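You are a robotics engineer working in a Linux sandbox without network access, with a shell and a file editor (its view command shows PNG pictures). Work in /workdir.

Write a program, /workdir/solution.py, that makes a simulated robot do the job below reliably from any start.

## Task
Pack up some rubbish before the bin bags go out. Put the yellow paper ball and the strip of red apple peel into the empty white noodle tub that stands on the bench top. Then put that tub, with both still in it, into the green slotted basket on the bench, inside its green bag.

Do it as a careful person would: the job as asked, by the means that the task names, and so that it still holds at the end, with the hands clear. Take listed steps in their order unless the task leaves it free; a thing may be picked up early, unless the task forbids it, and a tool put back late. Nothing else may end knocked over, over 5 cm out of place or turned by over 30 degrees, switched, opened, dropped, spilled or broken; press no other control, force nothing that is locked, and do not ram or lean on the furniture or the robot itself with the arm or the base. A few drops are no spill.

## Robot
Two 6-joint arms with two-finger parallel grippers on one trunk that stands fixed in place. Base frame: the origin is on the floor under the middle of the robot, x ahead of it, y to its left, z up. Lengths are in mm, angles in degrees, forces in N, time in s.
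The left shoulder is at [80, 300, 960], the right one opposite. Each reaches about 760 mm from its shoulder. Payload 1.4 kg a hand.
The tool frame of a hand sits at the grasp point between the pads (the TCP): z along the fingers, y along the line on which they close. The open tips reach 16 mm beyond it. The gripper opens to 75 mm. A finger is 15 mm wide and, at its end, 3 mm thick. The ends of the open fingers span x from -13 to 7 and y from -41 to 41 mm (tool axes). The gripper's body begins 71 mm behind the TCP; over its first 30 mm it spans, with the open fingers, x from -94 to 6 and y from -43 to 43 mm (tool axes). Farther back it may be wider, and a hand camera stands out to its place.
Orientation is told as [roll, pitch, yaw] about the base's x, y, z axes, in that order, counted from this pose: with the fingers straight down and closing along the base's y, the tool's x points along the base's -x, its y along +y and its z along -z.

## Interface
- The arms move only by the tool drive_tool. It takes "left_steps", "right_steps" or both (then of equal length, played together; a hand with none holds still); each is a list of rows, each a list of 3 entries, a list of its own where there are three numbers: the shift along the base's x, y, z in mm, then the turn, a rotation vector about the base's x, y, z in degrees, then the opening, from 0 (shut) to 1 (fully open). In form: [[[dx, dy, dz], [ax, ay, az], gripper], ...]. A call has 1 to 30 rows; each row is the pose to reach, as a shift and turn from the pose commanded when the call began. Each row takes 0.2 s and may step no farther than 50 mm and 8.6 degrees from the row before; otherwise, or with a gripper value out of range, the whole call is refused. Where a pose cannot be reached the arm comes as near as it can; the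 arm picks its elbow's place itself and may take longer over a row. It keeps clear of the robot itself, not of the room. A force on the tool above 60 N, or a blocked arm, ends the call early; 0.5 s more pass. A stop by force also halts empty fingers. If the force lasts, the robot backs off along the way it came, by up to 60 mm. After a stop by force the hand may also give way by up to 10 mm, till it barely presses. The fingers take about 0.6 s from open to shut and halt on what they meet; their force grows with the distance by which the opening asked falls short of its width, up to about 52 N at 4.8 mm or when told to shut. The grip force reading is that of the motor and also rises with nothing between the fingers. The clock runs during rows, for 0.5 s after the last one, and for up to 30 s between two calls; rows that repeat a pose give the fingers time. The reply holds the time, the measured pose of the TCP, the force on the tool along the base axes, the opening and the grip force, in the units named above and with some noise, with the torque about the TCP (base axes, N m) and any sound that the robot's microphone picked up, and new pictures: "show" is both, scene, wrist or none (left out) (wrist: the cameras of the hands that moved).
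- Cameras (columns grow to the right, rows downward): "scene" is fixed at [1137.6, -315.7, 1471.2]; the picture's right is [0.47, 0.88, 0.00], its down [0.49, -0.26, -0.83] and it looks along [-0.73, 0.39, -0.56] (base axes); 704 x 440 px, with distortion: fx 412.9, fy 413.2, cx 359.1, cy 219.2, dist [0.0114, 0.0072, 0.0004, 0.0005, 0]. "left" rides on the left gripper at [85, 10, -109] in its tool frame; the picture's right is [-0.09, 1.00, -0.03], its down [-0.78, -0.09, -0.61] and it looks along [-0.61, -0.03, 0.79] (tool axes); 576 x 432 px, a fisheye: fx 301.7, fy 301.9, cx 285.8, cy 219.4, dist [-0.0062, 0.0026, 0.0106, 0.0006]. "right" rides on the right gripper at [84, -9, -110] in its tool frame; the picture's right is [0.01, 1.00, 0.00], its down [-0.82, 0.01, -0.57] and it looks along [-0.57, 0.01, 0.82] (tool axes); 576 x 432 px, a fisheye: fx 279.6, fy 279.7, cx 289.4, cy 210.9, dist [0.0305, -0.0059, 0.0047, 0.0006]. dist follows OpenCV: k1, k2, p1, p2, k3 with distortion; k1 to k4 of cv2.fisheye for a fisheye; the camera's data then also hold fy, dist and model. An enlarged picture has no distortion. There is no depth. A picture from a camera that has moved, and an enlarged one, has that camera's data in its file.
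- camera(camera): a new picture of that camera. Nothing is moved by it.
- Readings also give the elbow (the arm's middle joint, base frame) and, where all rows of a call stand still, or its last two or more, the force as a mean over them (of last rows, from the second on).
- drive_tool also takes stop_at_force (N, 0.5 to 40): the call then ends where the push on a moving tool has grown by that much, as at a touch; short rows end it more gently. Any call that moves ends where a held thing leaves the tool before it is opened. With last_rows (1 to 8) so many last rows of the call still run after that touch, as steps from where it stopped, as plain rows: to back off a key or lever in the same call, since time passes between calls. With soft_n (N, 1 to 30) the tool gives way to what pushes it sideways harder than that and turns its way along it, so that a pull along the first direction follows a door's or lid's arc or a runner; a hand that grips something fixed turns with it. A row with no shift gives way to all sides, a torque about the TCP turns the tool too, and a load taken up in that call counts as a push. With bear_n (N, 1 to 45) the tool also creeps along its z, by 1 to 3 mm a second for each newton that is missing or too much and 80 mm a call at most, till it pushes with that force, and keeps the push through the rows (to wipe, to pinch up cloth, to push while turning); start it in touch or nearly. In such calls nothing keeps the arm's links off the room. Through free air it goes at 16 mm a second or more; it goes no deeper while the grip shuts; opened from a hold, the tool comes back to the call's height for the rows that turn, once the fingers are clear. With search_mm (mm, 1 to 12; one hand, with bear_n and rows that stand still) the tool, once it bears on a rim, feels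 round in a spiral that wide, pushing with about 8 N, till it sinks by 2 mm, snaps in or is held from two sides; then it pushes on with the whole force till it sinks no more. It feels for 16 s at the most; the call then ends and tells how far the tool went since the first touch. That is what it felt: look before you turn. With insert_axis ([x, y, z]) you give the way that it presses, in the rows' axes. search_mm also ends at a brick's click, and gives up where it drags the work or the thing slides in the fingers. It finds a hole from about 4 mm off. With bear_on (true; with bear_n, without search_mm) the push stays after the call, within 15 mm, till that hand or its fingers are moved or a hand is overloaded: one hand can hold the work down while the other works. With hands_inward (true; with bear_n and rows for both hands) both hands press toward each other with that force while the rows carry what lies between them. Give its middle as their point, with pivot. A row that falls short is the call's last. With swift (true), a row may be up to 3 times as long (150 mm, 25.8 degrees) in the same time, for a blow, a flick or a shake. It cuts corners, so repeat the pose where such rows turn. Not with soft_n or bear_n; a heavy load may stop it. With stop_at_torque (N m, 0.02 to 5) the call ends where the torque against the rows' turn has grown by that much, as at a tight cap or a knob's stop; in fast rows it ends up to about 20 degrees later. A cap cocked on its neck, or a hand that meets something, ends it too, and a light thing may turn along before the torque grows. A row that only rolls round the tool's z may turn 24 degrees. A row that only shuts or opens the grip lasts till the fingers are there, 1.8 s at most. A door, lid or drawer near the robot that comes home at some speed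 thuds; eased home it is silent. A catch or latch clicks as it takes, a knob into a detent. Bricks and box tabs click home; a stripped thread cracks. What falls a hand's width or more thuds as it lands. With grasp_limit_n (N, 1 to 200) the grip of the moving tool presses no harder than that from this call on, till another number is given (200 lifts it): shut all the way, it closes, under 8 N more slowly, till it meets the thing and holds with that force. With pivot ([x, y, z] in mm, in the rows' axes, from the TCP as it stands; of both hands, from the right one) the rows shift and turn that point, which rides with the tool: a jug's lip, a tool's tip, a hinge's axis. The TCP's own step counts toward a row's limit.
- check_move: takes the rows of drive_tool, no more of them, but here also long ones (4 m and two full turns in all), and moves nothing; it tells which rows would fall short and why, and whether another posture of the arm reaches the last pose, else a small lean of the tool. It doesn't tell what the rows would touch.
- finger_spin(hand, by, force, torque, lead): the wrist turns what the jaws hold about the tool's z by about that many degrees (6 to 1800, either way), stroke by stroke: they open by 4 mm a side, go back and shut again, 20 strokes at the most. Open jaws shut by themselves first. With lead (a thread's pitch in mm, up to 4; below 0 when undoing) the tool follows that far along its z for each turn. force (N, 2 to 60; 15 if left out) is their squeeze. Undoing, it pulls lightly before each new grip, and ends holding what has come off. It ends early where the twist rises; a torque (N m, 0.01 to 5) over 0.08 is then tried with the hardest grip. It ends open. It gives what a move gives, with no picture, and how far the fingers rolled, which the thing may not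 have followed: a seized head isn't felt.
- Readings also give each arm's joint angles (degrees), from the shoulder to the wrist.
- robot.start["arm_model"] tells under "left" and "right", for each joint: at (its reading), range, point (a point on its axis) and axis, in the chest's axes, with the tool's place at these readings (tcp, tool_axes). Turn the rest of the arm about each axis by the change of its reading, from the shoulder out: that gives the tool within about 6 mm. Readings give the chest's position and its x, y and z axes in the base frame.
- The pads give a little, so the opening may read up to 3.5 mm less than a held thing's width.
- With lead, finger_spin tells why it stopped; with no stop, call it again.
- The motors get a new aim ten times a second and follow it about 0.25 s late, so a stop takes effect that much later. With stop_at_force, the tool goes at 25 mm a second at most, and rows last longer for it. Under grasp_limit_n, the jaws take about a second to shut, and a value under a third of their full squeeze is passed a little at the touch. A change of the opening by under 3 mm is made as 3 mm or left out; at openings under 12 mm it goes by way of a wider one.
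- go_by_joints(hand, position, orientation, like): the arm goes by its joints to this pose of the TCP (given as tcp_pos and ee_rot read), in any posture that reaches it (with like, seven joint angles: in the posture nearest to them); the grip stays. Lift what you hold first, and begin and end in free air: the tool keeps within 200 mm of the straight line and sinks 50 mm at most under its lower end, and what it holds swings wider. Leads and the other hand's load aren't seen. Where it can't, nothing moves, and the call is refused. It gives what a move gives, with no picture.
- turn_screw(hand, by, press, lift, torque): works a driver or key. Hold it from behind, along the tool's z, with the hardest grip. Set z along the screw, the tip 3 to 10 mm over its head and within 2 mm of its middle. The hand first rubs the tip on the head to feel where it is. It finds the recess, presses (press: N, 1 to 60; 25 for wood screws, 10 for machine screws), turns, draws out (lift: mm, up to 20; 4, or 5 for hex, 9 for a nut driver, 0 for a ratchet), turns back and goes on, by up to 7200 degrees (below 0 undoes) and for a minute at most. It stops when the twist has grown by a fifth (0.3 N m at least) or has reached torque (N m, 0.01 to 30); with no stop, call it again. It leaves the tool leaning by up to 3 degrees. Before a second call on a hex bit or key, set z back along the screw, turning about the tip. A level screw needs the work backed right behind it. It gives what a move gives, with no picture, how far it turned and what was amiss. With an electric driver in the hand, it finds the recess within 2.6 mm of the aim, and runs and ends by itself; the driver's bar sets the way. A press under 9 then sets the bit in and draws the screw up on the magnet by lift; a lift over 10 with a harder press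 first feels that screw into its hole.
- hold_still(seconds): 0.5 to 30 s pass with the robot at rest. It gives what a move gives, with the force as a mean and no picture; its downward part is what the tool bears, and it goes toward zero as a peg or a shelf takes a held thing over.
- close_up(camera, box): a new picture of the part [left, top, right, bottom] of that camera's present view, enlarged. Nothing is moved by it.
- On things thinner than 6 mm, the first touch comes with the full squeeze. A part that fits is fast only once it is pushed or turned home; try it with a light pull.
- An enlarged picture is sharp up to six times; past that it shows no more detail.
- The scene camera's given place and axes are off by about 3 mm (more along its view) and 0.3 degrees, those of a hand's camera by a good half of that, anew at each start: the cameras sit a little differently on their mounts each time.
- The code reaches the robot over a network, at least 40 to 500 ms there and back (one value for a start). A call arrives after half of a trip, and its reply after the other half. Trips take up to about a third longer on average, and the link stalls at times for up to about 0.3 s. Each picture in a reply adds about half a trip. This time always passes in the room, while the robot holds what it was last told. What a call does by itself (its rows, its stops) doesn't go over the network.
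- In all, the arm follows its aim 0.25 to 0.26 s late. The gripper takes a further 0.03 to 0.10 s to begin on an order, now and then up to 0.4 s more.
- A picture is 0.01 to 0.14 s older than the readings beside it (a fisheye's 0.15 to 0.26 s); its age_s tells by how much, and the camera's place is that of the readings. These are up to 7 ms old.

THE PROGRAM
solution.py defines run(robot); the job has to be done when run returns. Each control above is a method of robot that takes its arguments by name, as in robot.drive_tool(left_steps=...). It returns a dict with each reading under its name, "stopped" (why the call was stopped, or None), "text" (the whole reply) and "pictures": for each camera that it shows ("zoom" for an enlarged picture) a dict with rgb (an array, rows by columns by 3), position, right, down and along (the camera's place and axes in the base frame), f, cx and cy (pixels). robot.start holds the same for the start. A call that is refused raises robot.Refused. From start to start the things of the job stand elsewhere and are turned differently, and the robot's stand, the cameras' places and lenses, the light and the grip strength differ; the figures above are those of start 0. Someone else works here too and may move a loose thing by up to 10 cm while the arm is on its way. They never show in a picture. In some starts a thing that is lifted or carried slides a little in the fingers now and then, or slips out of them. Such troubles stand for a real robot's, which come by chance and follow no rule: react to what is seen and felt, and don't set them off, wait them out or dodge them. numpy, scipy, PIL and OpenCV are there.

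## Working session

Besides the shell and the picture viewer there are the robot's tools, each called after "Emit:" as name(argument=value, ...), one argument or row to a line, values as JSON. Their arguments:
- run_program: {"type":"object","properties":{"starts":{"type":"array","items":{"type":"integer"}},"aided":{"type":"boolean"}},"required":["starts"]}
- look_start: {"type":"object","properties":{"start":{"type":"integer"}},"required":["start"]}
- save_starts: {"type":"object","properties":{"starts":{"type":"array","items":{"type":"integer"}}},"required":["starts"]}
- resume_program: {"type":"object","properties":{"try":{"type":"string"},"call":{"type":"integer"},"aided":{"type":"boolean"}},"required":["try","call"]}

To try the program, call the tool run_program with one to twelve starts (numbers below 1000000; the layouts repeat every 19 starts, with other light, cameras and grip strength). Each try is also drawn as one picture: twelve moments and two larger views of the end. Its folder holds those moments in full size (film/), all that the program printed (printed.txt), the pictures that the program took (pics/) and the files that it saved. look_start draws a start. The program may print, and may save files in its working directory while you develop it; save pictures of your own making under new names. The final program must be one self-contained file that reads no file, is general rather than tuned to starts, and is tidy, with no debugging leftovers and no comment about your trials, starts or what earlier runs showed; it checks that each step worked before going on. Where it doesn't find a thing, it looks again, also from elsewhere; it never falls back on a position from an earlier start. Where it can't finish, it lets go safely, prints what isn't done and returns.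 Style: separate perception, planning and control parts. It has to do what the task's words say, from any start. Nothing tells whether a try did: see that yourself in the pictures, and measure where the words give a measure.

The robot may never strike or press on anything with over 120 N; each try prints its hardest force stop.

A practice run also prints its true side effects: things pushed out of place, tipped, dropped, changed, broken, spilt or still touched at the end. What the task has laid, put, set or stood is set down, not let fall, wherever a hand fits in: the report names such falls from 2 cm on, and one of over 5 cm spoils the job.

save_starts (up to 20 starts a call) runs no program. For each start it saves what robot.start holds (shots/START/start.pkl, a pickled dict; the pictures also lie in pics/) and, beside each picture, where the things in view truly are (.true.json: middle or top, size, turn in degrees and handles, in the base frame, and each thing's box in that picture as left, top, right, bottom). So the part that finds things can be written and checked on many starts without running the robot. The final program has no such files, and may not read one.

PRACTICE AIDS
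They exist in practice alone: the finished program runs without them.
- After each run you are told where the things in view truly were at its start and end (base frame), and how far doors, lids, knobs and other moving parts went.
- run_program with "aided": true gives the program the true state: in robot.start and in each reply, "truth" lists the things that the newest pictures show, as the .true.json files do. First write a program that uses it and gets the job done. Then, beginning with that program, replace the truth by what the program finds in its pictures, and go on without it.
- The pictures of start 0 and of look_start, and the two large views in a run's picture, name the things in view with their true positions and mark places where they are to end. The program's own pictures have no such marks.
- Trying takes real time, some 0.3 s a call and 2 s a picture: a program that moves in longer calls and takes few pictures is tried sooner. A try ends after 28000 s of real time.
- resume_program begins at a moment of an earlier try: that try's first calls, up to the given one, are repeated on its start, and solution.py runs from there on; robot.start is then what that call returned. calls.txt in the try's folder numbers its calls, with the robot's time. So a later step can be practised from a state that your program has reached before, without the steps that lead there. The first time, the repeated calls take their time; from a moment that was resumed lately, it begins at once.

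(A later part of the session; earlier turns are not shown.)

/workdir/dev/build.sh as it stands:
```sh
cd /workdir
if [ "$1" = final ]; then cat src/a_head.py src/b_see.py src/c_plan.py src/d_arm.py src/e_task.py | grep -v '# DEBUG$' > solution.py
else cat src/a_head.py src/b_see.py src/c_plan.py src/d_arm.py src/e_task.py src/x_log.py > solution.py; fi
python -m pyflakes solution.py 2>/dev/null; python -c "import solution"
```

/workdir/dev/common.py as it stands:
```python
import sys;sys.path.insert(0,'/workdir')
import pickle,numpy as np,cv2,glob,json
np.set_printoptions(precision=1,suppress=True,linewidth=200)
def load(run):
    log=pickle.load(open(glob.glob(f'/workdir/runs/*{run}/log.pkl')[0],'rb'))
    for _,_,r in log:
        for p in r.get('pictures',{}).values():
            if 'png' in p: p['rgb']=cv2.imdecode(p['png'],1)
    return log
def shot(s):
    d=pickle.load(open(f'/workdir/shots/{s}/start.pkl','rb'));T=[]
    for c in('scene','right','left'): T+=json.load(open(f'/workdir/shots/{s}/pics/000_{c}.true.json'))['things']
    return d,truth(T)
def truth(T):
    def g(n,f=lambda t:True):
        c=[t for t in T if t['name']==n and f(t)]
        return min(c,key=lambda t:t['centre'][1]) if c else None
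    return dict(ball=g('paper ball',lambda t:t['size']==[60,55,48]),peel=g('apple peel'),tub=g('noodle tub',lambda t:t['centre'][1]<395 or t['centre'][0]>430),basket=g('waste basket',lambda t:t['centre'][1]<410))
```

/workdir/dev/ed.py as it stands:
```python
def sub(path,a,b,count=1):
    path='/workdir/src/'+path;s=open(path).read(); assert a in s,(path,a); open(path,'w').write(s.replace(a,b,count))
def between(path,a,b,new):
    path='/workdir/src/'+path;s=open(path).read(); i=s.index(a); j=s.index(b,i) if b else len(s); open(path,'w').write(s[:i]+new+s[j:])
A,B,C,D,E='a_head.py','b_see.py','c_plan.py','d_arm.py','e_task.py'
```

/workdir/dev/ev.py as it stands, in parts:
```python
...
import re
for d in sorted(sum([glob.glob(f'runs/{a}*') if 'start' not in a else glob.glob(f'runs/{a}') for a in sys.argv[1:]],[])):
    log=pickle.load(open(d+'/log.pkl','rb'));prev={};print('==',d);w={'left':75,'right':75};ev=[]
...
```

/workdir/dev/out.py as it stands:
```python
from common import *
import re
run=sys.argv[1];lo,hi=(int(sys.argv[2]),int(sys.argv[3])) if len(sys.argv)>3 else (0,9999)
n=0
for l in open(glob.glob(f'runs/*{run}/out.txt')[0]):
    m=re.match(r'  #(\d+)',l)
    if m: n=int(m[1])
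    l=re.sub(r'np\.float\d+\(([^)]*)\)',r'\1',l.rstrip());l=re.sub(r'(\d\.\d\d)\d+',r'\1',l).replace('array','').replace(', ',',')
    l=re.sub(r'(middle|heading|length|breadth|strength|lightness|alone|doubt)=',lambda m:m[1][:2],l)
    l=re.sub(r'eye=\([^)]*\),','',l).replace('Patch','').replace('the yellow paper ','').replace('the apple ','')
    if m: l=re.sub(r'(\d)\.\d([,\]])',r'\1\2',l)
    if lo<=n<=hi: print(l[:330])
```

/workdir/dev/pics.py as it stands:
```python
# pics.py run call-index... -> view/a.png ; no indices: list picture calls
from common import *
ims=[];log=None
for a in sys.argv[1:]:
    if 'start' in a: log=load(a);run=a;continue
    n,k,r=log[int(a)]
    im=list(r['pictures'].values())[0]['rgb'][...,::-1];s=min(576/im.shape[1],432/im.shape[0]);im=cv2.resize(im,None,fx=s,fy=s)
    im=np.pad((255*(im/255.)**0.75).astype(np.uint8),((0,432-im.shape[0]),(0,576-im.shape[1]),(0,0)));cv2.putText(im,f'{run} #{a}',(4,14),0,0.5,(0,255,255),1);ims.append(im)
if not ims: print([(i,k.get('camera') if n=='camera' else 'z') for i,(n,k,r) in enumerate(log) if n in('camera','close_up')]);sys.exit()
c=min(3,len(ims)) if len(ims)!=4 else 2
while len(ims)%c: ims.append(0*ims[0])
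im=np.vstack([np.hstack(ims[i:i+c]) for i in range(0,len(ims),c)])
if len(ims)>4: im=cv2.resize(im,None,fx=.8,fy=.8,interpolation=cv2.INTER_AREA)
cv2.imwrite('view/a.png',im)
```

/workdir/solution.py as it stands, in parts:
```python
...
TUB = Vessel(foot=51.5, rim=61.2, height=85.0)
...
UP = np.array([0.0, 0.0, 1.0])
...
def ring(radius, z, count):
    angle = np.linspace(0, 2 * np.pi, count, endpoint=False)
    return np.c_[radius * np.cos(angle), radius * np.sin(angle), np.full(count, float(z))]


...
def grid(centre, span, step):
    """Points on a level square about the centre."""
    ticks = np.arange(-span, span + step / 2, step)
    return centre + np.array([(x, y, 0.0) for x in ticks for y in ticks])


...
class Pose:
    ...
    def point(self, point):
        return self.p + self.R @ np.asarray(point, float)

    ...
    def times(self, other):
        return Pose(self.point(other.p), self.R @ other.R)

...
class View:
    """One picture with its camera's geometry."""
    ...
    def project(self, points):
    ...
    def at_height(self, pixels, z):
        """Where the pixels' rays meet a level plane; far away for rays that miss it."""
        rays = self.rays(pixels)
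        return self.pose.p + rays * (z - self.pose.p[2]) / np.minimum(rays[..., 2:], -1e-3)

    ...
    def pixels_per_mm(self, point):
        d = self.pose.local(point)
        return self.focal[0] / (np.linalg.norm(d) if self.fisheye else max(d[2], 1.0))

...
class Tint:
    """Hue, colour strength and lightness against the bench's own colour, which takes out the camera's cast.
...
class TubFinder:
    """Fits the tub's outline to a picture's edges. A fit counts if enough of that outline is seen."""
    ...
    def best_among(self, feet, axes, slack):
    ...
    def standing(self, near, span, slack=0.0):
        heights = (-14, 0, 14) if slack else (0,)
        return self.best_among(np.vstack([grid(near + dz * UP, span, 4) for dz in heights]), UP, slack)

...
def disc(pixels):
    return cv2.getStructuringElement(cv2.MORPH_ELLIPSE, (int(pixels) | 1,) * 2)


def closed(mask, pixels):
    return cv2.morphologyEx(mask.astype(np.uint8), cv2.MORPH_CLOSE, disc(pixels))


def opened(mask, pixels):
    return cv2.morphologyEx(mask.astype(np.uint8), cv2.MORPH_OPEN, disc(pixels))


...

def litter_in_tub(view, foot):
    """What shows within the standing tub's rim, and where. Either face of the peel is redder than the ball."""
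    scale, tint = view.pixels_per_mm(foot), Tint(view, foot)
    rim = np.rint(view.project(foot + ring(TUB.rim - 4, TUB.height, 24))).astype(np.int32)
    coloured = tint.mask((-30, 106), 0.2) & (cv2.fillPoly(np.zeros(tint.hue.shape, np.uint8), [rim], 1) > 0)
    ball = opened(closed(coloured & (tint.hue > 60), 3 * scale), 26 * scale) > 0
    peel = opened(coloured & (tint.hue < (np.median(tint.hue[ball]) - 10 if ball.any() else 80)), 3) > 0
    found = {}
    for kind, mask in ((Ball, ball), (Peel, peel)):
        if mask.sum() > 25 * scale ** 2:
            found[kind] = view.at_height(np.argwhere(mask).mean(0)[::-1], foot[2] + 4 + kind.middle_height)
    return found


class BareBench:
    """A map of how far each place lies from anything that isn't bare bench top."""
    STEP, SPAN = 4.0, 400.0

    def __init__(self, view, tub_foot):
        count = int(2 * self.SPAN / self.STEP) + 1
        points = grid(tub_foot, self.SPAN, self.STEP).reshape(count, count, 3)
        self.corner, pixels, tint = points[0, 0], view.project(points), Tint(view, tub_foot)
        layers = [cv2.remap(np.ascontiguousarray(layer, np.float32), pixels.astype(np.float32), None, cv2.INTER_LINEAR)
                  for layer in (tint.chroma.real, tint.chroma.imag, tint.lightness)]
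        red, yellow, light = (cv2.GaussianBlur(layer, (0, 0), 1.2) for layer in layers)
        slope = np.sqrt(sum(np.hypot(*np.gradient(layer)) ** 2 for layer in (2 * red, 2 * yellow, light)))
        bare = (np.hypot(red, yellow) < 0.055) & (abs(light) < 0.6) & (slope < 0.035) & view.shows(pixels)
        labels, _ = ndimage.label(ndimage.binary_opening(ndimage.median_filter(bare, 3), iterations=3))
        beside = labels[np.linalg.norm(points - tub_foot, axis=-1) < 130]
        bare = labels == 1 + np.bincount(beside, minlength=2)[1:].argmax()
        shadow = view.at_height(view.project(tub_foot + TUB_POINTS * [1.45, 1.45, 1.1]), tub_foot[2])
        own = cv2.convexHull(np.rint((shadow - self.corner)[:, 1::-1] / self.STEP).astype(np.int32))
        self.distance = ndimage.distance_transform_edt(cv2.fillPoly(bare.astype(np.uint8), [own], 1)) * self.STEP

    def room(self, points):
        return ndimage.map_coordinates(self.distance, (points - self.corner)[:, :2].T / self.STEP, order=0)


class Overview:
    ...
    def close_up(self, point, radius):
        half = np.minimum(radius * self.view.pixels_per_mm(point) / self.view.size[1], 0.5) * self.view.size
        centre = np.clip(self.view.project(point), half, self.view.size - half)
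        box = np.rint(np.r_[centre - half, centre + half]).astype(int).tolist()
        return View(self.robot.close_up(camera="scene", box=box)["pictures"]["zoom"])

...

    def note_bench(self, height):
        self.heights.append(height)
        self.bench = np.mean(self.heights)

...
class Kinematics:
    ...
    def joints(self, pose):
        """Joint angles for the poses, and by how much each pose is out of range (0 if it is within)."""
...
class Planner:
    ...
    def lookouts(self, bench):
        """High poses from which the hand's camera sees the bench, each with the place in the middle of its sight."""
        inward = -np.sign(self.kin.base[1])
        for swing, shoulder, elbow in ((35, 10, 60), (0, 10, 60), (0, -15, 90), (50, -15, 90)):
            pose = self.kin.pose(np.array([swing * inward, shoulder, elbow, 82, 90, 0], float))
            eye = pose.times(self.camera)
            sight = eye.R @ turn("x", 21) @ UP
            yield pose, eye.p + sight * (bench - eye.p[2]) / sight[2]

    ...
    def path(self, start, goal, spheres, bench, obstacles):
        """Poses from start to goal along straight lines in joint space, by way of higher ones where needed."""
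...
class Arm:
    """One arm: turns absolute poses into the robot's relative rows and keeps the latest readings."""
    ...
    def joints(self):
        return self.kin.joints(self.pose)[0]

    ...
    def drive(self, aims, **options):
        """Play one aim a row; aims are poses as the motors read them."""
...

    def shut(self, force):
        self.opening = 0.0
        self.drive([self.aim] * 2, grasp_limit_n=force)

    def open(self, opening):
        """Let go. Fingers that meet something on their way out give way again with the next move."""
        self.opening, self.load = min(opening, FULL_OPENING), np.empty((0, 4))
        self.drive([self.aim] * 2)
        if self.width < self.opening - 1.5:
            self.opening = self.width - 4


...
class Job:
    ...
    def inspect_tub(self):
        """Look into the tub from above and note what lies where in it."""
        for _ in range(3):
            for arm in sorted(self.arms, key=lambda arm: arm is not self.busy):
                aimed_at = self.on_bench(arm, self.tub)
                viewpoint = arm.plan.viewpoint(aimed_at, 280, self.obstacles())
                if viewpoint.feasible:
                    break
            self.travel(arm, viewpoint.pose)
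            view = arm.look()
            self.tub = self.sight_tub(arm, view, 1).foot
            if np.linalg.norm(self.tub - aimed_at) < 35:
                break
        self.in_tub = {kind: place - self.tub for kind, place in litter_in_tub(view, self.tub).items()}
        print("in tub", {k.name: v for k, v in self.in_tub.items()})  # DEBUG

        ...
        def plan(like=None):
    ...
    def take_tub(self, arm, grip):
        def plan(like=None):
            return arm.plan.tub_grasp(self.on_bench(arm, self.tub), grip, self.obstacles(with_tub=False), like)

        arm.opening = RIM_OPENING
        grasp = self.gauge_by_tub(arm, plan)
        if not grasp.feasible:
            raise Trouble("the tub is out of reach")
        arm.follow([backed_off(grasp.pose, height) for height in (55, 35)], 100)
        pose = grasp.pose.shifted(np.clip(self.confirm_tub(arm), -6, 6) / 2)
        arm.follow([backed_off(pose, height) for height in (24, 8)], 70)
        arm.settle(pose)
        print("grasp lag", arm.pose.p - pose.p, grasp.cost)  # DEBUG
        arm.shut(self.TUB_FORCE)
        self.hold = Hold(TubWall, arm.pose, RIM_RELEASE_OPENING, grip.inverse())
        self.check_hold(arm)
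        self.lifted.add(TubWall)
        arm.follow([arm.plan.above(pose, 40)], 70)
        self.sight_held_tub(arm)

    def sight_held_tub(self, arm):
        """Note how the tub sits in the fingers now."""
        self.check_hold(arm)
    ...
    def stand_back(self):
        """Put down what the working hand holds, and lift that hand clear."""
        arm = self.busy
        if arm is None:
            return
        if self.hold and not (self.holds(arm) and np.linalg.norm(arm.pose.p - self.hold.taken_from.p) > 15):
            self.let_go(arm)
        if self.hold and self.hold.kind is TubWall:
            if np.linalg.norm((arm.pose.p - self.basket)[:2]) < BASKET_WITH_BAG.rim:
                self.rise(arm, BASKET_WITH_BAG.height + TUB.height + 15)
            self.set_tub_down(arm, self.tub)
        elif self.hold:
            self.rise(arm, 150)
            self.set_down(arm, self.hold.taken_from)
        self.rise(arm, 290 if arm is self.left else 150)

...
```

Emit:
run_program(
  starts=[68,71,65,66,67,69],
  aided=true,
)

```text
start 68: the program ran to its end; ended at 137 s after 78 calls; force stops 0; side effects: none; picture: runs/010_start68/film.png
truly, at the start (base frame, mm): paper ball middle [670.0, -35.0, 786.0], turned -107.0 degrees; noodle tub middle [497.0, 118.0, 805.0], turned -40.0 degrees; apple peel middle [415.0, 48.0, 768.0], turned -147.0 degrees; waste basket middle [540.0, 350.0, 868.0], turned 42.0 degrees; green basket's bag middle [539.0, 351.0, 901.0]; green basket's bag drawstring middle [541.0, 359.0, 904.0]; black bin's bag middle [365.0, 590.0, 908.0]; black waste bin middle [362.0, 594.0, 882.0], turned 42.0 degrees; black bin's bag drawstring middle [366.0, 593.0, 931.0]; outer folded bag strip middle [688.0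, 187.0, 774.0], its own corners [[569.0, 161.0, 763.0], [648.0, 71.0, 763.0], [728.0, 143.0, 763.0], [648.0, 232.0, 763.0]], 37% lying open; bin bag roll middle [703.0, 200.0, 781.0], turned -48.0 degrees; inner folded bag strip middle [702.0, 200.0, 779.0], its own corners [[649.0, 233.0, 763.0], [729.0, 143.0, 763.0], [745.0, 157.0, 763.0], [665.0, 247.0, 763.0]], 15% lying open
truly, at the end (base frame, mm): paper ball middle [520.0, 337.0, 829.0], turned -59.0 degrees; noodle tub middle [538.0, 341.0, 844.0], turned -18.0 degrees; apple peel middle [523.0, 359.0, 799.0], turned -156.0 degrees; waste basket middle [540.0, 350.0, 868.0], turned 42.0 degrees; green basket's bag drawstring middle [533.0, 343.0, 924.0]; green basket's bag middle [535.0, 350.0, 887.0]; black bin's bag drawstring middle [366.0, 593.0, 931.0]; black bin's bag middle [365.0, 590.0, 908.0]; black waste bin middle [362.0, 594.0, 882.0], turned 42.0 degrees
truly, parts that move: spray bottle trigger turns from 0 (shut) to 20 (open) degrees: -0 at the start, -0 to -0 on the way, -0 at the end

start 71: the program ran to its end; ended at 189 s after 95 calls; force stops 0; side effects: none; picture: runs/010_start71/film.png
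truly, at the start (base frame, mm): paper ball middle [700.0, -309.0, 783.0], turned 127.0 degrees; noodle tub middle [619.0, -183.0, 802.0], turned 116.0 degrees; apple peel middle [523.0, -237.0, 764.0], turned -68.0 degrees; waste basket middle [595.0, 167.0, 864.0], turned 42.0 degrees; black bin's bag middle [417.0, 405.0, 904.0]; black waste bin middle [415.0, 409.0, 879.0], turned 42.0 degrees; black bin's bag drawstring middle [418.0, 408.0, 928.0]; green basket's bag middle [593.0, 167.0, 898.0]; green basket's bag drawstring middle [596.0, 176.0, 900.0]; waste basket middle [700.0, 423.0, 864.0], turned 42.0 degrees; outer folded bag strip middle [744.0, 4.0, 771.0], its own corners [[625.0, -23.0, 759.0], [705.0, -111.0, 759.0], [785.0, -40.0, 760.0], [704.0, 49.0, 760.0]], 37% lying open; bin bag roll middle [758.0, 18.0, 778.0], turned -48.0 degrees; inner folded bag strip middle [758.0, 18.0, 775.0], its own corners [[704.0, 50.0, 760.0], [785.0, -39.0, 760.0], [801.0, -25.0, 760.0], [720.0, 64.0, 760.0]], 15% lying open
truly, at the end (base frame, mm): paper ball middle [576.0, 169.0, 806.0], turned 153.0 degrees; noodle tub middle [596.0, 177.0, 819.0], turned 163.0 degrees; apple peel middle [572.0, 197.0, 781.0], turned 40.0 degrees; waste basket middle [596.0, 177.0, 864.0], turned 41.0 degrees; black bin's bag drawstring middle [418.0, 408.0, 928.0]; black bin's bag middle [417.0, 405.0, 904.0]; black waste bin middle [415.0, 409.0, 879.0], turned 42.0 degrees; green basket's bag drawstring middle [599.0, 187.0, 904.0]; green basket's bag middle [595.0, 178.0, 884.0]
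truly, parts that move: spray bottle trigger turns from 0 (shut) to 20 (open) degrees: -0 at the start, -0 to -0 on the way, -0 at the end

start 65: the program ran to its end; ended at 194 s after 102 calls; force stops 0; side effects: none; picture: runs/010_start65/film.png
truly, at the start (base frame, mm): paper ball middle [651.0, -103.0, 789.0], turned 21.0 degrees; noodle tub middle [473.0, 57.0, 808.0], turned 68.0 degrees; apple peel middle [456.0, -62.0, 771.0], turned -52.0 degrees; waste basket middle [563.0, 265.0, 871.0], turned 44.0 degrees; black bin's bag middle [377.0, 496.0, 911.0]; black waste bin middle [374.0, 501.0, 885.0], turned 44.0 degrees; black bin's bag drawstring middle [378.0, 499.0, 934.0]; green basket's bag middle [562.0, 266.0, 904.0]; green basket's bag drawstring middle [564.0, 274.0, 907.0]; waste basket middle [658.0, 525.0, 871.0], turned 44.0 degrees
truly, at the end (base frame, mm): paper ball middle [544.0, 262.0, 820.0], turned 28.0 degrees; noodle tub middle [563.0, 269.0, 835.0], turned 94.0 degrees; apple peel middle [538.0, 290.0, 794.0], turned -136.0 degrees; waste basket middle [563.0, 269.0, 871.0], turned 45.0 degrees; black bin's bag drawstring middle [378.0, 499.0, 934.0]; black bin's bag middle [377.0, 496.0, 911.0]; black waste bin middle [374.0, 501.0, 885.0], turned 44.0 degrees; green basket's bag drawstring middle [561.0, 277.0, 913.0]; green basket's bag middle [560.0, 271.0, 890.0]
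truly, parts that move: spray bottle trigger turns from 0 (shut) to 20 (open) degrees: -0 at the start, -0 to -0 on the way, -0 at the end

start 66: the program ran to its end; ended at 143 s after 82 calls; force stops 0; side effects: none; picture: runs/010_start66/film.png
truly, at the start (base frame, mm): paper ball middle [639.0, -202.0, 790.0], turned -146.0 degrees; noodle tub middle [444.0, 0.0, 809.0], turned 67.0 degrees; apple peel middle [526.0, -125.0, 772.0], turned 153.0 degrees; waste basket middle [501.0, 271.0, 872.0], turned 47.0 degrees; green basket's bag middle [499.0, 271.0, 905.0]; green basket's bag drawstring middle [501.0, 280.0, 905.0]; black bin's bag middle [304.0, 493.0, 912.0]; black waste bin middle [301.0, 498.0, 886.0], turned 47.0 degrees; black bin's bag drawstring middle [305.0, 496.0, 935.0]; outer folded bag strip middle [662.0, 121.0, 778.0], its own corners [[546.0, 85.0, 767.0], [634.0, 3.0, 767.0], [707.0, 81.0, 767.0], [619.0, 163.0, 767.0]], 37% lying open; bin bag roll middle [676.0, 136.0, 785.0], turned -43.0 degrees; waste basket middle [584.0, 535.0, 872.0], turned 47.0 degrees; inner folded bag strip middle [676.0, 136.0, 783.0], its own corners [[620.0, 163.0, 767.0], [707.0, 82.0, 767.0], [722.0, 97.0, 767.0], [634.0, 179.0, 767.0]], 15% lying open; paper ball middle [745.0, -40.0, 788.0], turned -21.0 degrees
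truly, at the end (base frame, mm): paper ball middle [491.0, 281.0, 824.0], turned -15.0 degrees; noodle tub middle [503.0, 272.0, 844.0], turned 107.0 degrees; apple peel middle [518.0, 292.0, 797.0], turned -27.0 degrees; waste basket middle [502.0, 272.0, 872.0], turned 47.0 degrees; black bin's bag drawstring middle [305.0, 496.0, 935.0]; black bin's bag middle [304.0, 493.0, 912.0]; green basket's bag drawstring middle [501.0, 279.0, 914.0]; black waste bin middle [301.0, 498.0, 886.0], turned 47.0 degrees; green basket's bag middle [499.0, 272.0, 891.0]
truly, parts that move: spray bottle trigger turns from 0 (shut) to 20 (open) degrees: -0 at the start, -0 to -0 on the way, -0 at the end

start 67: the program ran to its end; ended at 182 s after 100 calls; force stops 0; side effects: none; picture: runs/010_start67/film.png
truly, at the start (base frame, mm): paper ball middle [515.0, -164.0, 778.0], turned -72.0 degrees; noodle tub middle [487.0, 6.0, 797.0], turned 137.0 degrees; apple peel middle [500.0, -230.0, 760.0], turned 98.0 degrees; waste basket middle [526.0, 230.0, 860.0], turned 48.0 degrees; black bin's bag middle [326.0, 450.0, 899.0]; black waste bin middle [324.0, 455.0, 874.0], turned 48.0 degrees; black bin's bag drawstring middle [327.0, 453.0, 923.0]; green basket's bag middle [524.0, 230.0, 893.0]; green basket's bag drawstring middle [525.0, 239.0, 896.0]; waste basket middle [606.0, 495.0, 860.0], turned 48.0 degrees; outer folded bag strip middle [689.0, 82.0, 766.0], its own corners [[573.0, 44.0, 755.0], [661.0, -37.0, 755.0], [734.0, 42.0, 755.0], [645.0, 123.0, 755.0]], 37% lying open; bin bag roll middle [702.0, 97.0, 773.0], turned -42.0 degrees; inner folded bag strip middle [702.0, 96.0, 771.0], its own corners [[645.0, 124.0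, 755.0], [734.0, 43.0, 755.0], [749.0, 58.0, 756.0], [660.0, 139.0, 756.0]], 15% lying open
truly, at the end (base frame, mm): paper ball middle [524.0, 243.0, 808.0], turned -3.0 degrees; noodle tub middle [532.0, 228.0, 827.0], turned 180.0 degrees; apple peel middle [555.0, 237.0, 783.0], turned 121.0 degrees; waste basket middle [528.0, 230.0, 860.0], turned 47.0 degrees; black bin's bag drawstring middle [327.0, 453.0, 923.0]; black bin's bag middle [326.0, 450.0, 899.0]; black waste bin middle [324.0, 455.0, 874.0], turned 48.0 degrees; green basket's bag drawstring middle [526.0, 232.0, 907.0]; green basket's bag middle [524.0, 230.0, 879.0]
truly, parts that move: spray bottle trigger turns from 0 (shut) to 20 (open) degrees: -0 at the start, -0 to -0 on the way, -0 at the end

start 69: the program ran to its end; ended at 139 s after 84 calls; force stops 0; side effects: none; picture: runs/010_start69/film.png
truly, at the start (base frame, mm): paper ball middle [646.0, -160.0, 791.0], turned -127.0 degrees; noodle tub middle [407.0, 55.0, 810.0], turned -142.0 degrees; apple peel middle [422.0, -84.0, 773.0], turned -147.0 degrees; waste basket middle [471.0, 264.0, 873.0], turned 42.0 degrees; black bin's bag drawstring middle [293.0, 504.0, 936.0]; black bin's bag middle [292.0, 501.0, 913.0]; black waste bin middle [290.0, 506.0, 887.0], turned 42.0 degrees; noodle tub middle [291.0, 498.0, 816.0], turned 83.0 degrees; greasy napkin middle [291.0, 497.0, 807.0], turned 167.0 degrees; green basket's bag drawstring middle [471.0, 273.0, 909.0]; green basket's bag middle [469.0, 265.0, 906.0]; waste basket middle [574.0, 521.0, 873.0], turned 42.0 degrees; paper ball middle [690.0, -65.0, 789.0], turned -25.0 degrees; fresh bag drawstring middle [-27.0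, 727.0, 780.0]
truly, at the end (base frame, mm): paper ball middle [443.0, 249.0, 846.0], turned -45.0 degrees; noodle tub middle [464.0, 253.0, 860.0], turned -109.0 degrees; apple peel middle [445.0, 272.0, 816.0], turned -157.0 degrees; waste basket middle [469.0, 263.0, 873.0], turned 42.0 degrees; green basket's bag drawstring middle [460.0, 263.0, 923.0]; black bin's bag drawstring middle [293.0, 504.0, 936.0]; black bin's bag middle [292.0, 501.0, 912.0]; green basket's bag middle [464.0, 265.0, 893.0]; black waste bin middle [290.0, 506.0, 887.0], turned 42.0 degrees; waste basket middle [574.0, 521.0, 873.0], turned 42.0 degrees
```

```bash
cd /workdir && python dev/ev.py 010; grep -h "lag\|in basket\|shift\|^basket\|spot\|Done\|Not done" runs/010_start{68,71,65}/out.txt | cut -c1-110
```

```text
== runs/010_start65
#15w45 ball[-3,7,1]h25t0 | #22w42 ball[5,-7,-18]h49t6 | #23w52 ball[-7,-3,-21]h28t0 tub[-1,-5,0]h43t0 | #24w52 ball[-7,6,17]h45t4 | #25w63 ball[-1,1,-17]h28t0 | #39w11 peel[-5,-3,-1]h5t43 | #47w11 peel[-6,13,-11]h28t58 tub[-1,4,0]h43t0 | #48w17 peel[2,4,-5]h23t91 | #49w17 peel[-6,-10,-13]h10t167 | #96w2 basket[0,4,0]h106t0 | #97w14 tub[0,-1,-6]h86t16 | #98w14 tub[1,-3,-16]h70t13
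    TROUBLE the apple peel doesn't show in the tub
== runs/010_start66
#23w40 ball[-3,7,-12]h43t10 | #24w46 ball[-4,3,-15]h28t0 tub[7,1,0]h43t0 | #25w46 ball[4,-5,12]h40t3 | #26w58 ball[1,-3,-12]h28t0 | #52w13 peel[5,-10,-13]h33t24 | #53w19 peel[3,0,-25]h8t56 tub[3,-2,0]h43t0 | #55w31 ball[-7,6,0]h28t0 | #70w5 ball[13,-6,1]h29t1 | #77w14 ball[-2,9,-6]h64t19 peel[-23,35,-15]h37t73 tub[-2,-1,-3]h82t19 | #78w14 ball[-5,0,-6]h58t23 peel[0,-6,-6]h31t76 tub[0,-2,-4]h78t23
== runs/010_start67
#16w24 ball[-1,-20,-1]h24t0 | #19w0 ball[3,-3,1]h25t1 | #20w0 ball[4,-2,-1]h24t0 | #23w56 ball[22,-35,0]h24t0 | #48w43 ball[-4,7,-18]h43t16 | #49w54 ball[-2,-3,-15]h28t0 | #71w13 peel[10,1,-13]h21t32 tub[-1,4,0]h43t0 | #72w19 peel[2,2,-12]h9t46 | #74w32 peel[-6,-1,0]h9t46 tub[-8,-11,0]h43t0 | #88w5 ball[26,-15,1]h29t1 peel[3,-9,1]h10t46 tub[2,-4,1]h44t1 | #94w5 basket[1,4,0]h106t0 | #95w14 tub[2,-5,-5]h78t19 basket[1,-4,0]h106t0 | #96w14 ball[-11,11,-7]h54t21 tub[-1,-1,-5]h73t21
    TROUBLE the right arm was stopped: stopped in row 6 (right hand): the held thing left the tool; the commanded pose is now the measured one
== runs/010_start68
#22w42 ball[10,-9,-21]h45t16 | #23w42 ball[-1,2,3]h48t17 | #24w52 ball[-3,-12,-20]h28t0 tub[-3,2,0]h43t0 | #46w14 peel[6,12,-10]h16t15 tub[5,4,2]h45t2 | #49w19 ball[-18,-8,-1]h28t0 peel[-3,0,-6]h9t48 tub[-8,-3,-1]h43t0 | #51w31 tub[-1,-4,0]h43t0 | #65w4 tub[3,-2,1]h44t1 | #73w14 ball[1,7,-6]h69t21 peel[4,1,-4]h40t68 | #74w14 peel[3,-2,-3]h37t70
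== runs/010_start69
#17w44 ball[0,5,1]h25t0 | #21w41 ball[-6,26,-7]h179t9 | #26w40 ball[1,0,-17]h55t9 | #27w50 ball[1,-5,-27]h28t0 | #46w14 peel[4,-6,0]h6t0 | #53w14 ball[0,3,3]h31t10 peel[0,8,-19]h32t25 tub[2,-4,0]h43t0 | #54w14 ball[1,-3,-3]h28t0 peel[3,3,3]h35t26 | #55w20 peel[2,3,-26]h9t47 tub[0,5,0]h43t0 | #56w20 tub[-2,-5,0]h43t0 | #57w32 tub[1,-4,0]h43t0 | #71w3 tub[1,-4,1]h44t0 | #80w14 peel[1,-4,-6]h49t66 tub[1,0,-5]h93t22
== runs/010_start71
#22w47 ball[7,-5,-11]h54t5 tub[5,-1,0]h43t0 | #23w47 ball[-3,-2,-5]h49t5 | #24w58 ball[-10,8,-21]h28t0 | #40w11 peel[-7,-3,0]h5t44 | #47w11 peel[-9,11,-20]h25t71 tub[8,4,0]h43t0 | #48w17 ball[1,-4,0]h28t0 peel[5,0,-16]h9t45 | #50w29 tub[3,-6,0]h43t0 | #64w2 peel[0,6,0]h9t45 tub[3,8,0]h43t0 | #65w2 tub[-3,0,36]h79t1 | #69w2 tub[4,-1,-8]h44t2 | #83w3 ball[-2,-4,0]h28t1 peel[11,-8,0]h9t46 tub[2,-4,0]h43t1 | #89w2 basket[1,10,0]h105t0 | #90w14 tub[0,-3,-8]h65t13 | #91w14 peel[1,1,-5]h22t38 tub[-1,-1,-5]h60t11
   shift [ 1.6 -4.2  2.8]
release lag [-1.   0.1 -1.3]
   shift [ 3.7 -4.2  0.2]
release lag [0.2 1.  3.3]
   shift [ 0.4 -2.7  3. ]
grasp lag [-0.4 -0.6  0.8] 5.091647349079679e-09
basket [543.  342.8 769.9] [543.2 341.8 768.4]
end lag [3.5 0.4 5.7]
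in basket [-5.6  0.9 26.7] [ 6.6 15.2 54.8] 0.9428571428571428 [<class '<run_path>.Ball'>, <class '<run_path>.
Done.
   shift [-3.3  0.4  5.4]
release lag [ 1.1 -0.2 -0.7]
   shift [-5.1 -1.   2.8]
release lag [ 1.6 -0.2 -0.4]
spot [487.9 -26.2 753.2]
   shift [-0.5 -3.8  1.9]
grasp lag [ 0.9  0.2 -0.6] 0.3254108579551702
   shift [-2.2 -0.1  1.9]
grasp lag [0.  0.1 0.6] 0.006095237388239906
basket [597.8 180.  751.9] [598.5 177.2 753.2]
end lag [ 0.8 -1.7  1. ]
in basket [-13.8  13.2  26.1] [ 8.4 -2.8 56.6] 1.0 [<class '<run_path>.Ball'>, <class '<run_path>.Peel'>]
Done.
   shift [ 1.2  6.  -0.2]
release lag [-0.8 -0.9 -1.9]
   shift [-7.9 -1.7  0.2]
release lag [-0.2  0.9  0.4]
   shift [ 0.  -0.7  5.6]
grasp lag [-1.4  0.7 -1.3] 2.130613459250004e-07
basket [560.5 268.5 764.4] [560.5 268.5 763.1]
end lag [ 1.7 -1.1  3.4]
in basket [-11.5  -2.1  35.1] [ 7.9 14.4 54.9] 0.9714285714285714 [<class '<run_path>.Ball'>, <class '<run_pat
Done.
```

```bash
cd /workdir && python dev/out.py 010_start67 8 25; python dev/pics.py 010_start67; echo; python dev/out.py 010_start65 50 82 | grep -v "^  #"; python dev/pics.py 010_start65; echo;  python dev/out.py 010_start69 16 28
```

```text
  #9 t11.6 r n8 d[114,135,-1] p[508,-167,888] r[0,-15,16] F[-7,-2,-0] w74.9 g0.0
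sight ball [(mi([ 506.2,-168.4, 782.6]),he-177.04,le49.76,br45.64,hue=88.68,st0.49,li-0.08,al1.0,do0.01)]
in tool [ 28.4  -0.3 105. ]
grasp [ 508.6 -167.5  779.5] [ 0. 15.  0.] 0.0
  #11 t14.0 r n7 d[-15,-5,-63] p[497,-170,827] r[0,-15,16] F[0,-0,1] w74.9 g0.1
sight ball [(mi([ 504.9,-168.7, 779.5]),he-168.34,le49.02,br44.53,hue=89.73,st0.49,li-0.16,al0.95,do0.00)]
in tool [ 1.8 -0.5 52.3]
grasp [ 508.7 -167.4  776.6] [ 0. 15.  0.] 0.0
  #13 t16.2 r n6 d[5,0,-48] p[503,-169,780] r[0,-14,16] F[-0,-0,1] w74.9 g0.1
sight ball [(mi([ 505.4,-168.8, 776.6]),he-162.97,le48.04,br44.65,hue=90.36,st0.47,li-0.31,al0.70,do0.00)]
in tool [-4.7 -0.1  8. ]
  #15 t18.8 r n2 d[0,0,0] p[500,-169,777] r[-0,-14,16] F[-1,-1,1] w50.5 g4.4
  #16 t21.4 r n6 d[-6,-2,91] p[490,-172,856] r[0,-14,16] F[-6,-1,-1] w23.6 g0.0 stopped in row 6 (right hand): the held thing left the tool; the commanded pose is now the measured one
TROUBLE the right arm was stopped: stopped in row 6 (right hand): the held thing left the tool; the commanded pose is now the measured one
  #17 t23.1 r n5 d[1,0,60] p[490,-173,907] r[0,-13,16] F[-1,-0,-2] w0.0 g1.1
  #18 t24.8 r n5 d[-1,1,-98] p[493,-171,826] r[-0,-14,16] F[0,0,2] w0.0 g0.4
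  #19 t26.7 r n6 d[4,2,-39] p[501,-167,794] r[0,-15,16] F[-0,-0,3] w0.0 g0.9
  #20 t28.2 r n4 d[-1,-1,-16] p[497,-164,770] r[0,-13,16] F[5,2,3] w0.0 g1.0
  #21 t29.6 r n4 d[5,-4,14] p[496,-170,771] r[-0,-13,16] F[3,2,-2] w0.0 g1.3
  #22 t30.9 r n3 d[4,5,7] p[498,-170,776] r[-0,-13,16] F[1,0,-1] w0.0 g1.2
  #23 t32.3 r n2 d[0,0,0] p[498,-170,776] r[-0,-13,16] F[-0,-0,-1] w56.2 g0.0
  #24 t33.6 r n2 d[0,0,0] p[498,-170,777] r[-0,-13,16] F[-0,-0,-1] w74.9 g0.1
  #25 t35.7 r n7 d[-7,-1,59] p[492,-172,834] r[-0,-13,16] F[0,0,-3] w74.9 g0.1
[(4, 'scene'), (5, 'z'), (6, 'z'), (7, 'scene'), (8, 'z'), (10, 'right'), (12, 'right'), (14, 'right'), (28, 'scene'), (29, 'z'), (30, 'z'), (32, 'right'), (33, 'scene'), (34, 'z'), (36, 'right'), (38, 'right'), (40, 'right'), (44, 'right'), (46, 'right'), (54, 'right'), (55, 'scene'), (56, 'z'), (58, 'right'), (60, 'right'), (63, 'right'), (67, 'right'), (69, 'right'), (77, 'right'), (79, 'scene'), (80, 'z'), (81, 'z'), (83, 'left'), (85, 'left'), (90, 'left'), (92, 'left'), (93, 'z'), (98, 'left'), (100, 'z')]

sight right [475.   42.9 759.2] [-1.3  0.9 57.3] 0.95
in tub {'ball': ([  2. ,-10.5, 28. ])}
TROUBLE peel doesn't show in the tub
survey [468.7  57.4 764.4] [560.5 269.  764.4]
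sight right [473.1  41.5 759.8] [ 0.2  1.  57.3] 0.86
in tub {'ball': ([ 3.6,-9.6,28. ])}
search [731.9 107.5 764.4] None
search [ 855.9 -327.4  764.4] None
search [ 619.6 -325.1  764.4] None
search [448.9  78.6 764.4] None
search [578.  -56.1 764.4] None
search [688.7 305.4 764.4] None
search [490.8 306.1 764.4] None
search [341.5 -26.  764.4] None
locate None
The peel was let go in the tub and shows nowhere else: taking it to lie under the ball.
survey [468.7  57.3 764.4] [560.5 268.5 764.4]
[(4, 'scene'), (5, 'z'), (6, 'z'), (7, 'scene'), (8, 'z'), (10, 'right'), (12, 'right'), (14, 'right'), (18, 'right'), (20, 'right'), (28, 'right'), (29, 'scene'), (30, 'z'), (33, 'right'), (35, 'right'), (38, 'right'), (43, 'right'), (45, 'right'), (53, 'right'), (55, 'scene'), (56, 'z'), (57, 'z'), (59, 'right'), (60, 'scene'), (62, 'scene'), (64, 'right'), (66, 'right'), (68, 'right'), (70, 'right'), (73, 'left'), (75, 'left'), (77, 'left'), (79, 'left'), (81, 'scene'), (82, 'z'), (83, 'z'), (85, 'left'), (87, 'left'), (92, 'left'), (94, 'left'), (95, 'z'), (100, 'left'), (102, 'z')]

  #17 t20.0 r n2 d[0,0,0] p[678,-143,811] r[0,-39,14] F[-13,-3,0] w44.3 g8.6
  #18 t22.0 r n7 d[-26,-7,85] p[650,-150,881] r[0,-38,13] F[1,0,-0] w40.8 g5.8
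release [-0.6 -7.1 41.1  7.8 23.9 -5.7] 11.51
  #19 t25.8 r n13 d[-282,160,71] p[370,9,958] r[-6,-23,55] F[3,4,1] w40.8 g5.6
sight right [414.  104.1 792. ] [-6.4 -6.8 56.5] 0.87
   foot [394.4  83.4 778.1] skew [-6.8  6.5  0. ]
release [-0.6 -7.2 41.2  7.8 24.2 -6. ] 11.52
  #21 t28.2 r n4 d[-7,30,0] p[362,37,957] r[-9,-32,60] F[3,3,2] w40.8 g5.7
sight right [389.   81.3 785.1] [ 3.1  1.2 57.2] 0.89
   foot [398.1  84.9 787.7] skew [-5.6  3.4 -0.1]
release [ 0.6 -7.5 42.2 13.2 25.8 -6.1] 12.66
  #23 t30.6 r n6 d[42,46,-36] p[402,85,929] r[-7,-32,64] F[-6,-6,-1] w40.8 g6.1
sight right [403.1  83.8 783.9] [-1.  -0.5 57.3] 0.81
   shift [ 3.5 -1.8 -3.8]
  #25 t33.3 r n8 d[1,-6,-86] p[402,82,848] r[-7,-31,64] F[-1,-1,2] w40.2 g7.1
  #26 t34.7 r n4 d[1,0,-15] p[403,83,832] r[-7,-32,65] F[1,2,1] w40.2 g6.6
release lag [-1.2  1.2 -1.4]
  #27 t35.9 r n2 d[0,0,0] p[403,83,831] r[-7,-32,65] F[-1,-0,1] w50.2 g0.2
  #28 t37.3 r n4 d[4,5,36] p[405,83,848] r[-7,-32,64] F[-0,-0,-2] w50.2 g0.0
```

```bash
cd /workdir && python dev/pics.py 010_start65 53 64 66 75 100 010_start69 20
```

```text
(no output)
```

View /workdir/view/a.png

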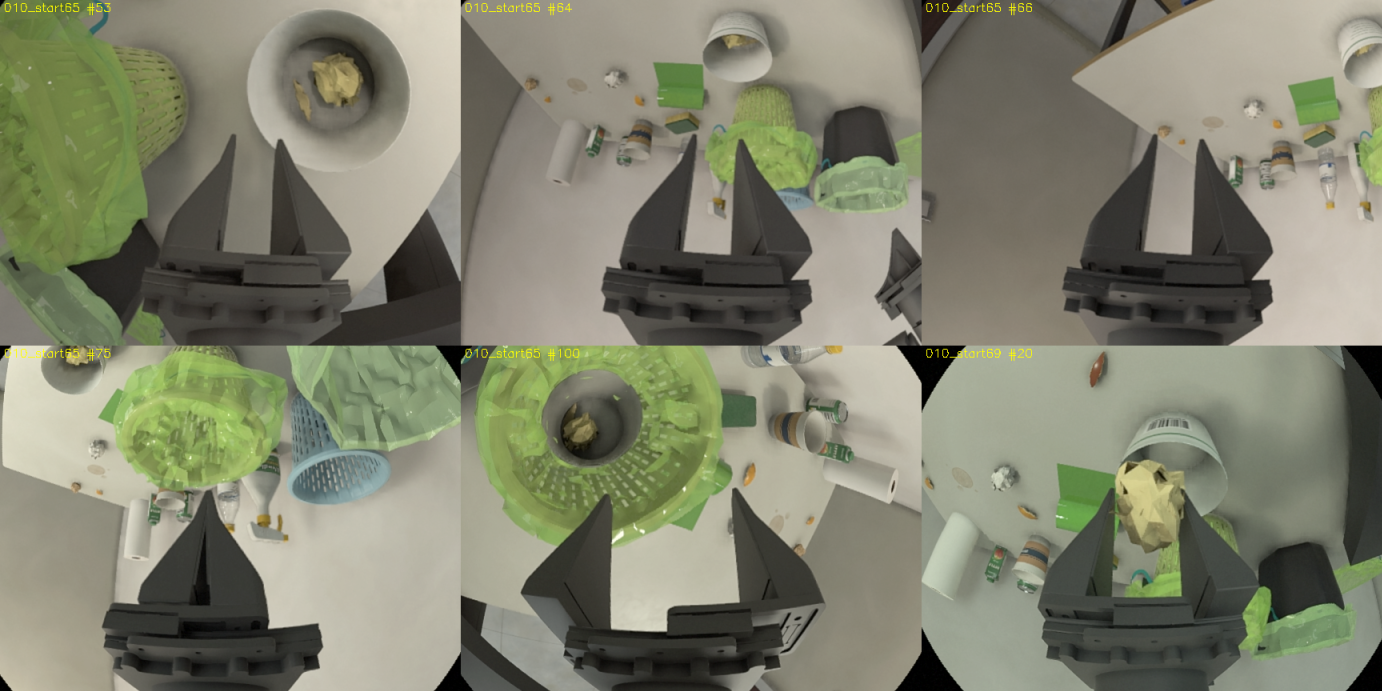

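```bash
cd /workdir && cat dev/intub.py; python - <<'X'
import sys;sys.path.insert(0,'dev')
from common import *
import solution as S
log=load('010_start65')
v=S.View(log[53][2]['pictures']['right']);t=S.Tint(v,np.array([475,43,759.]))
for nm,(x0,y0,x1,y1) in dict(peel=(372,110,384,135),ball=(405,85,440,115),wall=(340,80,355,120),floor=(395,140,430,150)).items():
    c=t.chroma[y0:y1,x0:x1];print(nm,np.percentile(np.angle(c,deg=True),[10,50,90]),np.percentile(abs(c),[10,50,90])*100,np.median(t.lightness[y0:y1,x0:x1]))
import re
for d in sorted(glob.glob('runs/0[01][890]_*')):
    lg=pickle.load(open(d+'/log.pkl','rb'));n=0;o=[]
    for l in open(d+'/out.txt'):
        m=re.match(r'  #(\d+) \S+ (\w)',l)
        if m:n=int(m[1]);h=m[2]
        if l.startswith('   foot'):
            f,s=[np.array(x.split(),float) for x in re.findall(r'\[([^\]]*)\]',l)]
            T=truth(lg[n+1][2].get('truth',[]))['tub']
            if T and '008' not in d: o.append(f"{h}{np.round(f-(T['centre'][:2]+[T['foot_top_z'][0]])).astype(int)}{np.round(s[:2]).astype(int)}")
    print(d[5:],' '.join(o))
X
```

```text
from common import *
import solution as S
ims=[]
for a in sys.argv[1:]:
    if 'start' in a: log=load(a);run=a;continue
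    n,k,r=log[int(a)];v=S.View(list(r['pictures'].values())[0]);T=truth(r['truth'])['tub']
    near=np.array(T['centre'][:2]+[T['foot_top_z'][0]]);f=S.TubFinder(v,near).standing(near,36,1)
    t=S.Tint(v,f.foot);c=np.rint(v.project(f.foot+[0,0,40])).astype(int);sl=np.s_[max(0,c[1]-90):c[1]+90,max(0,c[0]-90):c[0]+90]
    h=cv2.applyColorMap(np.clip((t.hue+20)*255/140,0,255).astype(np.uint8),cv2.COLORMAP_JET)*(t.strength>0.15)[...,None].astype(np.uint8)
    s=cv2.applyColorMap(np.clip(t.strength*255/0.6,0,255).astype(np.uint8),cv2.COLORMAP_JET)
    ims.append(np.vstack([cv2.resize(x[sl],(270,270)) for x in((255*(v.rgb[...,::-1]/255.)**0.6).astype(np.uint8),h,s)]))
cv2.imwrite('view/a.png',np.hstack(ims))
peel [71.7 74.1 75.1] [13.  35.8 37.1] -0.53853154
ball [78.2 79.5 81.3] [42.  44.5 47.7] -0.2444632
wall [ 76.1  93.2 103.6] [2.  2.5 3.1] -0.44037914
floor [59.5 69.  77.4] [3.1 3.6 4. ] -0.57307005
008_start61 
008_start62 
008_start63 
008_start64 
009_start61 r[ 1 -1 -6][ 1 -1] r[ 7 -2 -8][ 2 -1]
009_start63 r[ 1  4 -4][-1  0] r[ 5  1 -2][1 0]
009_start64 r[-2 -3  2][-1  2] r[ 2 -2 -1][-2 -1]
009_start68 r[-4  6  4][-4  1]
010_start65 r[  5 -12  -3][-2 -2] r[ 5 -4 -1][ 0 -6] l[ 4  7 -6][-2 -1]
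010_start66 r[ 6 10  0][0 0] r[-3  6  4][-5  3] l[1 2 1][1 1]
010_start67 r[ 0  3 -5][ 0 -1] r[ 3  1 -3][0 0] l[-2  2 -1][ 4 -1]
010_start68 r[-7  9  6][-2  2] r[-8 10  8][-2  2] l[ 2 -5  2][1 2]
010_start69 r[-13  28  11][-7  6] r[-9 30 21][-6  3] r[-8 24 17][-7  6] l[ 3 10 -4][ 0 -2]
010_start71 r[  4  -5 -14][-1 -5] r[ 2  0 -3][-4 -4] r[  2   0 -11][-2 -4] l[0 3 0][ 1 -1]
```

```bash
cd /workdir/dev && python - <<'X'
from ed import *
between(B,'''def litter_in_tub''','''class BareBench''','''def litter_in_tub(view, foot):
    """What shows within the standing tub's rim, and where. The peel is redder than the ball, or lies clear of it."""
    scale, tint = view.pixels_per_mm(foot), Tint(view, foot)
    rim = np.rint(view.project(foot + ring(TUB.rim - 4, TUB.height, 24))).astype(np.int32)
    coloured = tint.mask((-30, 106), 0.2) & (cv2.fillPoly(np.zeros(tint.hue.shape, np.uint8), [rim], 1) > 0)
    ball = opened(closed(coloured & (tint.hue > 60), 3 * scale), 30 * scale) > 0
    redder = tint.hue < (np.median(tint.hue[ball]) - 10 if ball.any() else 60)
    apart = opened(coloured & (cv2.dilate(ball.astype(np.uint8), disc(12 * scale)) == 0), 4 * scale)
    found = {}
    for kind, mask in ((Ball, ball), (Peel, opened(coloured & redder, 3) | apart)):
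        if mask.sum() > 30 * scale ** 2:
            found[kind] = view.at_height(np.argwhere(mask).mean(0)[::-1], foot[2] + 4 + kind.middle_height)
    print("areas", ball.sum() / scale ** 2, opened(coloured & redder, 3).sum() / scale ** 2, apart.sum() / scale ** 2)  # DEBUG
    return found


''')
sub(E,'''in litter_in_tub(view, self.tub).items()}''','''in litter_in_tub(view, self.tub).items()
                       if kind in self.lifted}''')
sub(B,'''    def note_bench(self''','''    def held_tub(self, expected):
        """The tub in mid-air, near an expected pose."""
        view = self.close_up(expected.point(TUB.height / 2 * UP), 100)
        feet = np.vstack([grid(expected.p + dz * UP, 36, 4) for dz in (-18, 0, 18)])
        seen = TubFinder(view, expected.p).best_among(feet, expected.R[:, 2], 7)
        return seen if seen.sure else None

    def note_bench(self''')
sub(E,'''            self.sight_held_tub(arm)
            before, seen''','''            self.sight_held_tub(arm)
            expected = arm.pose.times(self.hold.tub_in_tool)  # DEBUG
            print("scene tub", expected.p, expected.R[:, 2] * 100, self.overview.held_tub(expected))  # DEBUG
            before, seen''')
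sub(C,'''((35, 10, 60), (0, 10, 60), (0, -15, 90), (50, -15, 90)):
            pose = self.kin.pose(np.array([swing * inward, shoulder, elbow, 82, 90, 0], float))''','''((35, 20, 56), (-10, 20, 56), (-10, -5, 88), (50, -5, 88)):
            pose = self.kin.pose(np.array([swing * inward, shoulder, elbow, 86, 90, 0], float))''')
sub(E,'''        if self.hold and not (self.holds''','''        if self.hold:
            arm.wait()
        if self.hold and not (self.holds''')
sub(D,'''    def shut(self''','''    def wait(self):
        """Give the fingers time to get where they were told."""
        self.drive([self.aim] * 8)

    def shut(self''')
X
cd ..; sh dev/build.sh; cat > dev/intub2.py <<'X'
from common import *
import solution as S,re,io,contextlib
for d in sorted(sum([glob.glob(f'runs/{a}*') for a in sys.argv[1:]],[])):
    lg=load(d[5:]);n=0;o=[]
    for l in open(d+'/out.txt'):
        m=re.match(r'  #(\d+) \S+ (\w)',l)
        if m:n=int(m[1])
        if l.startswith('sight right') or l.startswith('sight left'): f=np.array(re.findall(r'\[([^\]]*)\]',l)[0].split(),float)
        if l.startswith('in tub'):
            r=lg[n+1][2];v=S.View(list(r['pictures'].values())[0]);ft=S.TubFinder(v,f).standing(f,60,1).foot
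            b=io.StringIO()
            with contextlib.redirect_stdout(b): res=S.litter_in_tub(v,ft)
            T=truth(r.get('truth',[]));tr=''.join(k[0] for k in('ball','peel') if T[k] and T['tub'] and np.linalg.norm(np.subtract(T[k]['centre'],T['tub']['centre'])[:2])<52)
            o.append(f"#{n+1} {tr}/{''.join(k.__name__[0] for k in res)} {np.array(b.getvalue().split()[1:],float).astype(int)}")
    print(d[5:],' | '.join(o))
X
python dev/intub2.py 008 009 010;python - <<'X'
import sys;sys.path.insert(0,'dev')
from common import *
import solution as S
d,T=shot(14)
class Rb: start=d
for h in('right',):
    a=S.Arm(Rb,h)
    for p,n in a.plan.lookouts(760): print(h,p.p,p.R[:,2],p.times(a.camera).p,n,a.kin.joints(p))
print(d['arm_model']['right']['range'])
X
```

```text
008_start61 #8 / [0 0 0] | #25 b/B [2240    0    0] | #42 bp/BP [2190  425  456] | #49 bp/BP [2245  447  489] | #57 bp/BP [2168  440  483] | #65 bp/BP [2242  468  491]
008_start62 #8 / [0 0 0] | #27 b/B [2134    0    0] | #45 bp/BP [2174  280  248]
008_start63 #8 / [0 0 0] | #25 b/B [2259    0    0] | #43 b/B [2333    0    0] | #62 bp/BP [2218  130  128]
008_start64 #8 / [0 0 0] | #25 / [0 0 0] | #44 / [0 0 0] | #68 b/ [0 0 0]
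009_start61 #26 b/B [2081    0    0] | #48 bp/BP [2021  186  184]
009_start63 #26 b/B [2129    0    0] | #48 bp/BP [2144  155  230]
009_start64 #26 b/BP [2416    0  374] | #48 bp/BP [2853  228  407]
009_start68 
010_start65 #28 b/B [2263    0    0] | #53 bp/BP [2318    0  374] | #59 bp/BP [2331    0  367]
010_start66 #30 b/B [2221    0    0] | #58 bp/BP [2068   62    0]
010_start67 #32 / [0 0 0] | #54 b/B [2344    0    0] | #77 bp/BP [2370  186  158]
010_start68 #29 b/B [2149    5    0] | #54 bp/BP [2210  155   94]
010_start69 #33 b/B [2166    4    0] | #60 bp/BP [2216  169  143]
010_start71 #29 b/B [2102    0    0] | #53 bp/BP [2315  382  362]
right [ 359.9  -90.  1083.5] [ 0.3  0.2 -1. ] [ 272.2 -160.8 1157.7] [515.8  10.6 760. ] (array([35., 20., 56., 86., 90.,  0.]), np.float64(3.000000000000014))
right [ 420.6 -363.4 1083.5] [ 0.3 -0.1 -1. ] [ 308.5 -351.5 1157.7] [ 601.9 -402.5  760. ] (array([-10.,  20.,  56.,  86.,  90.,  -0.]), np.float64(3.0))
right [ 292.1 -340.8 1068.2] [ 0.2 -0.  -1. ] [ 189.8 -330.6 1155.6] [ 413.3 -369.3  760. ] (array([-10.,  -5.,  88.,  86.,  90.,   0.]), np.float64(2.9999999999999574))
right [ 211.6 -119.5 1068.2] [ 0.1  0.1 -1. ] [ 151.6 -203.  1155.6] [296.8 -28.8 760. ] (array([50., -5., 88., 86., 90., -0.]), np.float64(2.9999999999999574))
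[[-148.0, 173.0], [-88.0, 118.0], [0.0, 0.0], [2.0, 175.0], [-88.0, 88.0], [2.0, 178.0], [-118.0, 118.0]]
```

```bash
cd /workdir && python dev/intub.py 009_start64 26 48 010_start66 58 010_start65 53
```

```text
(no output)
```

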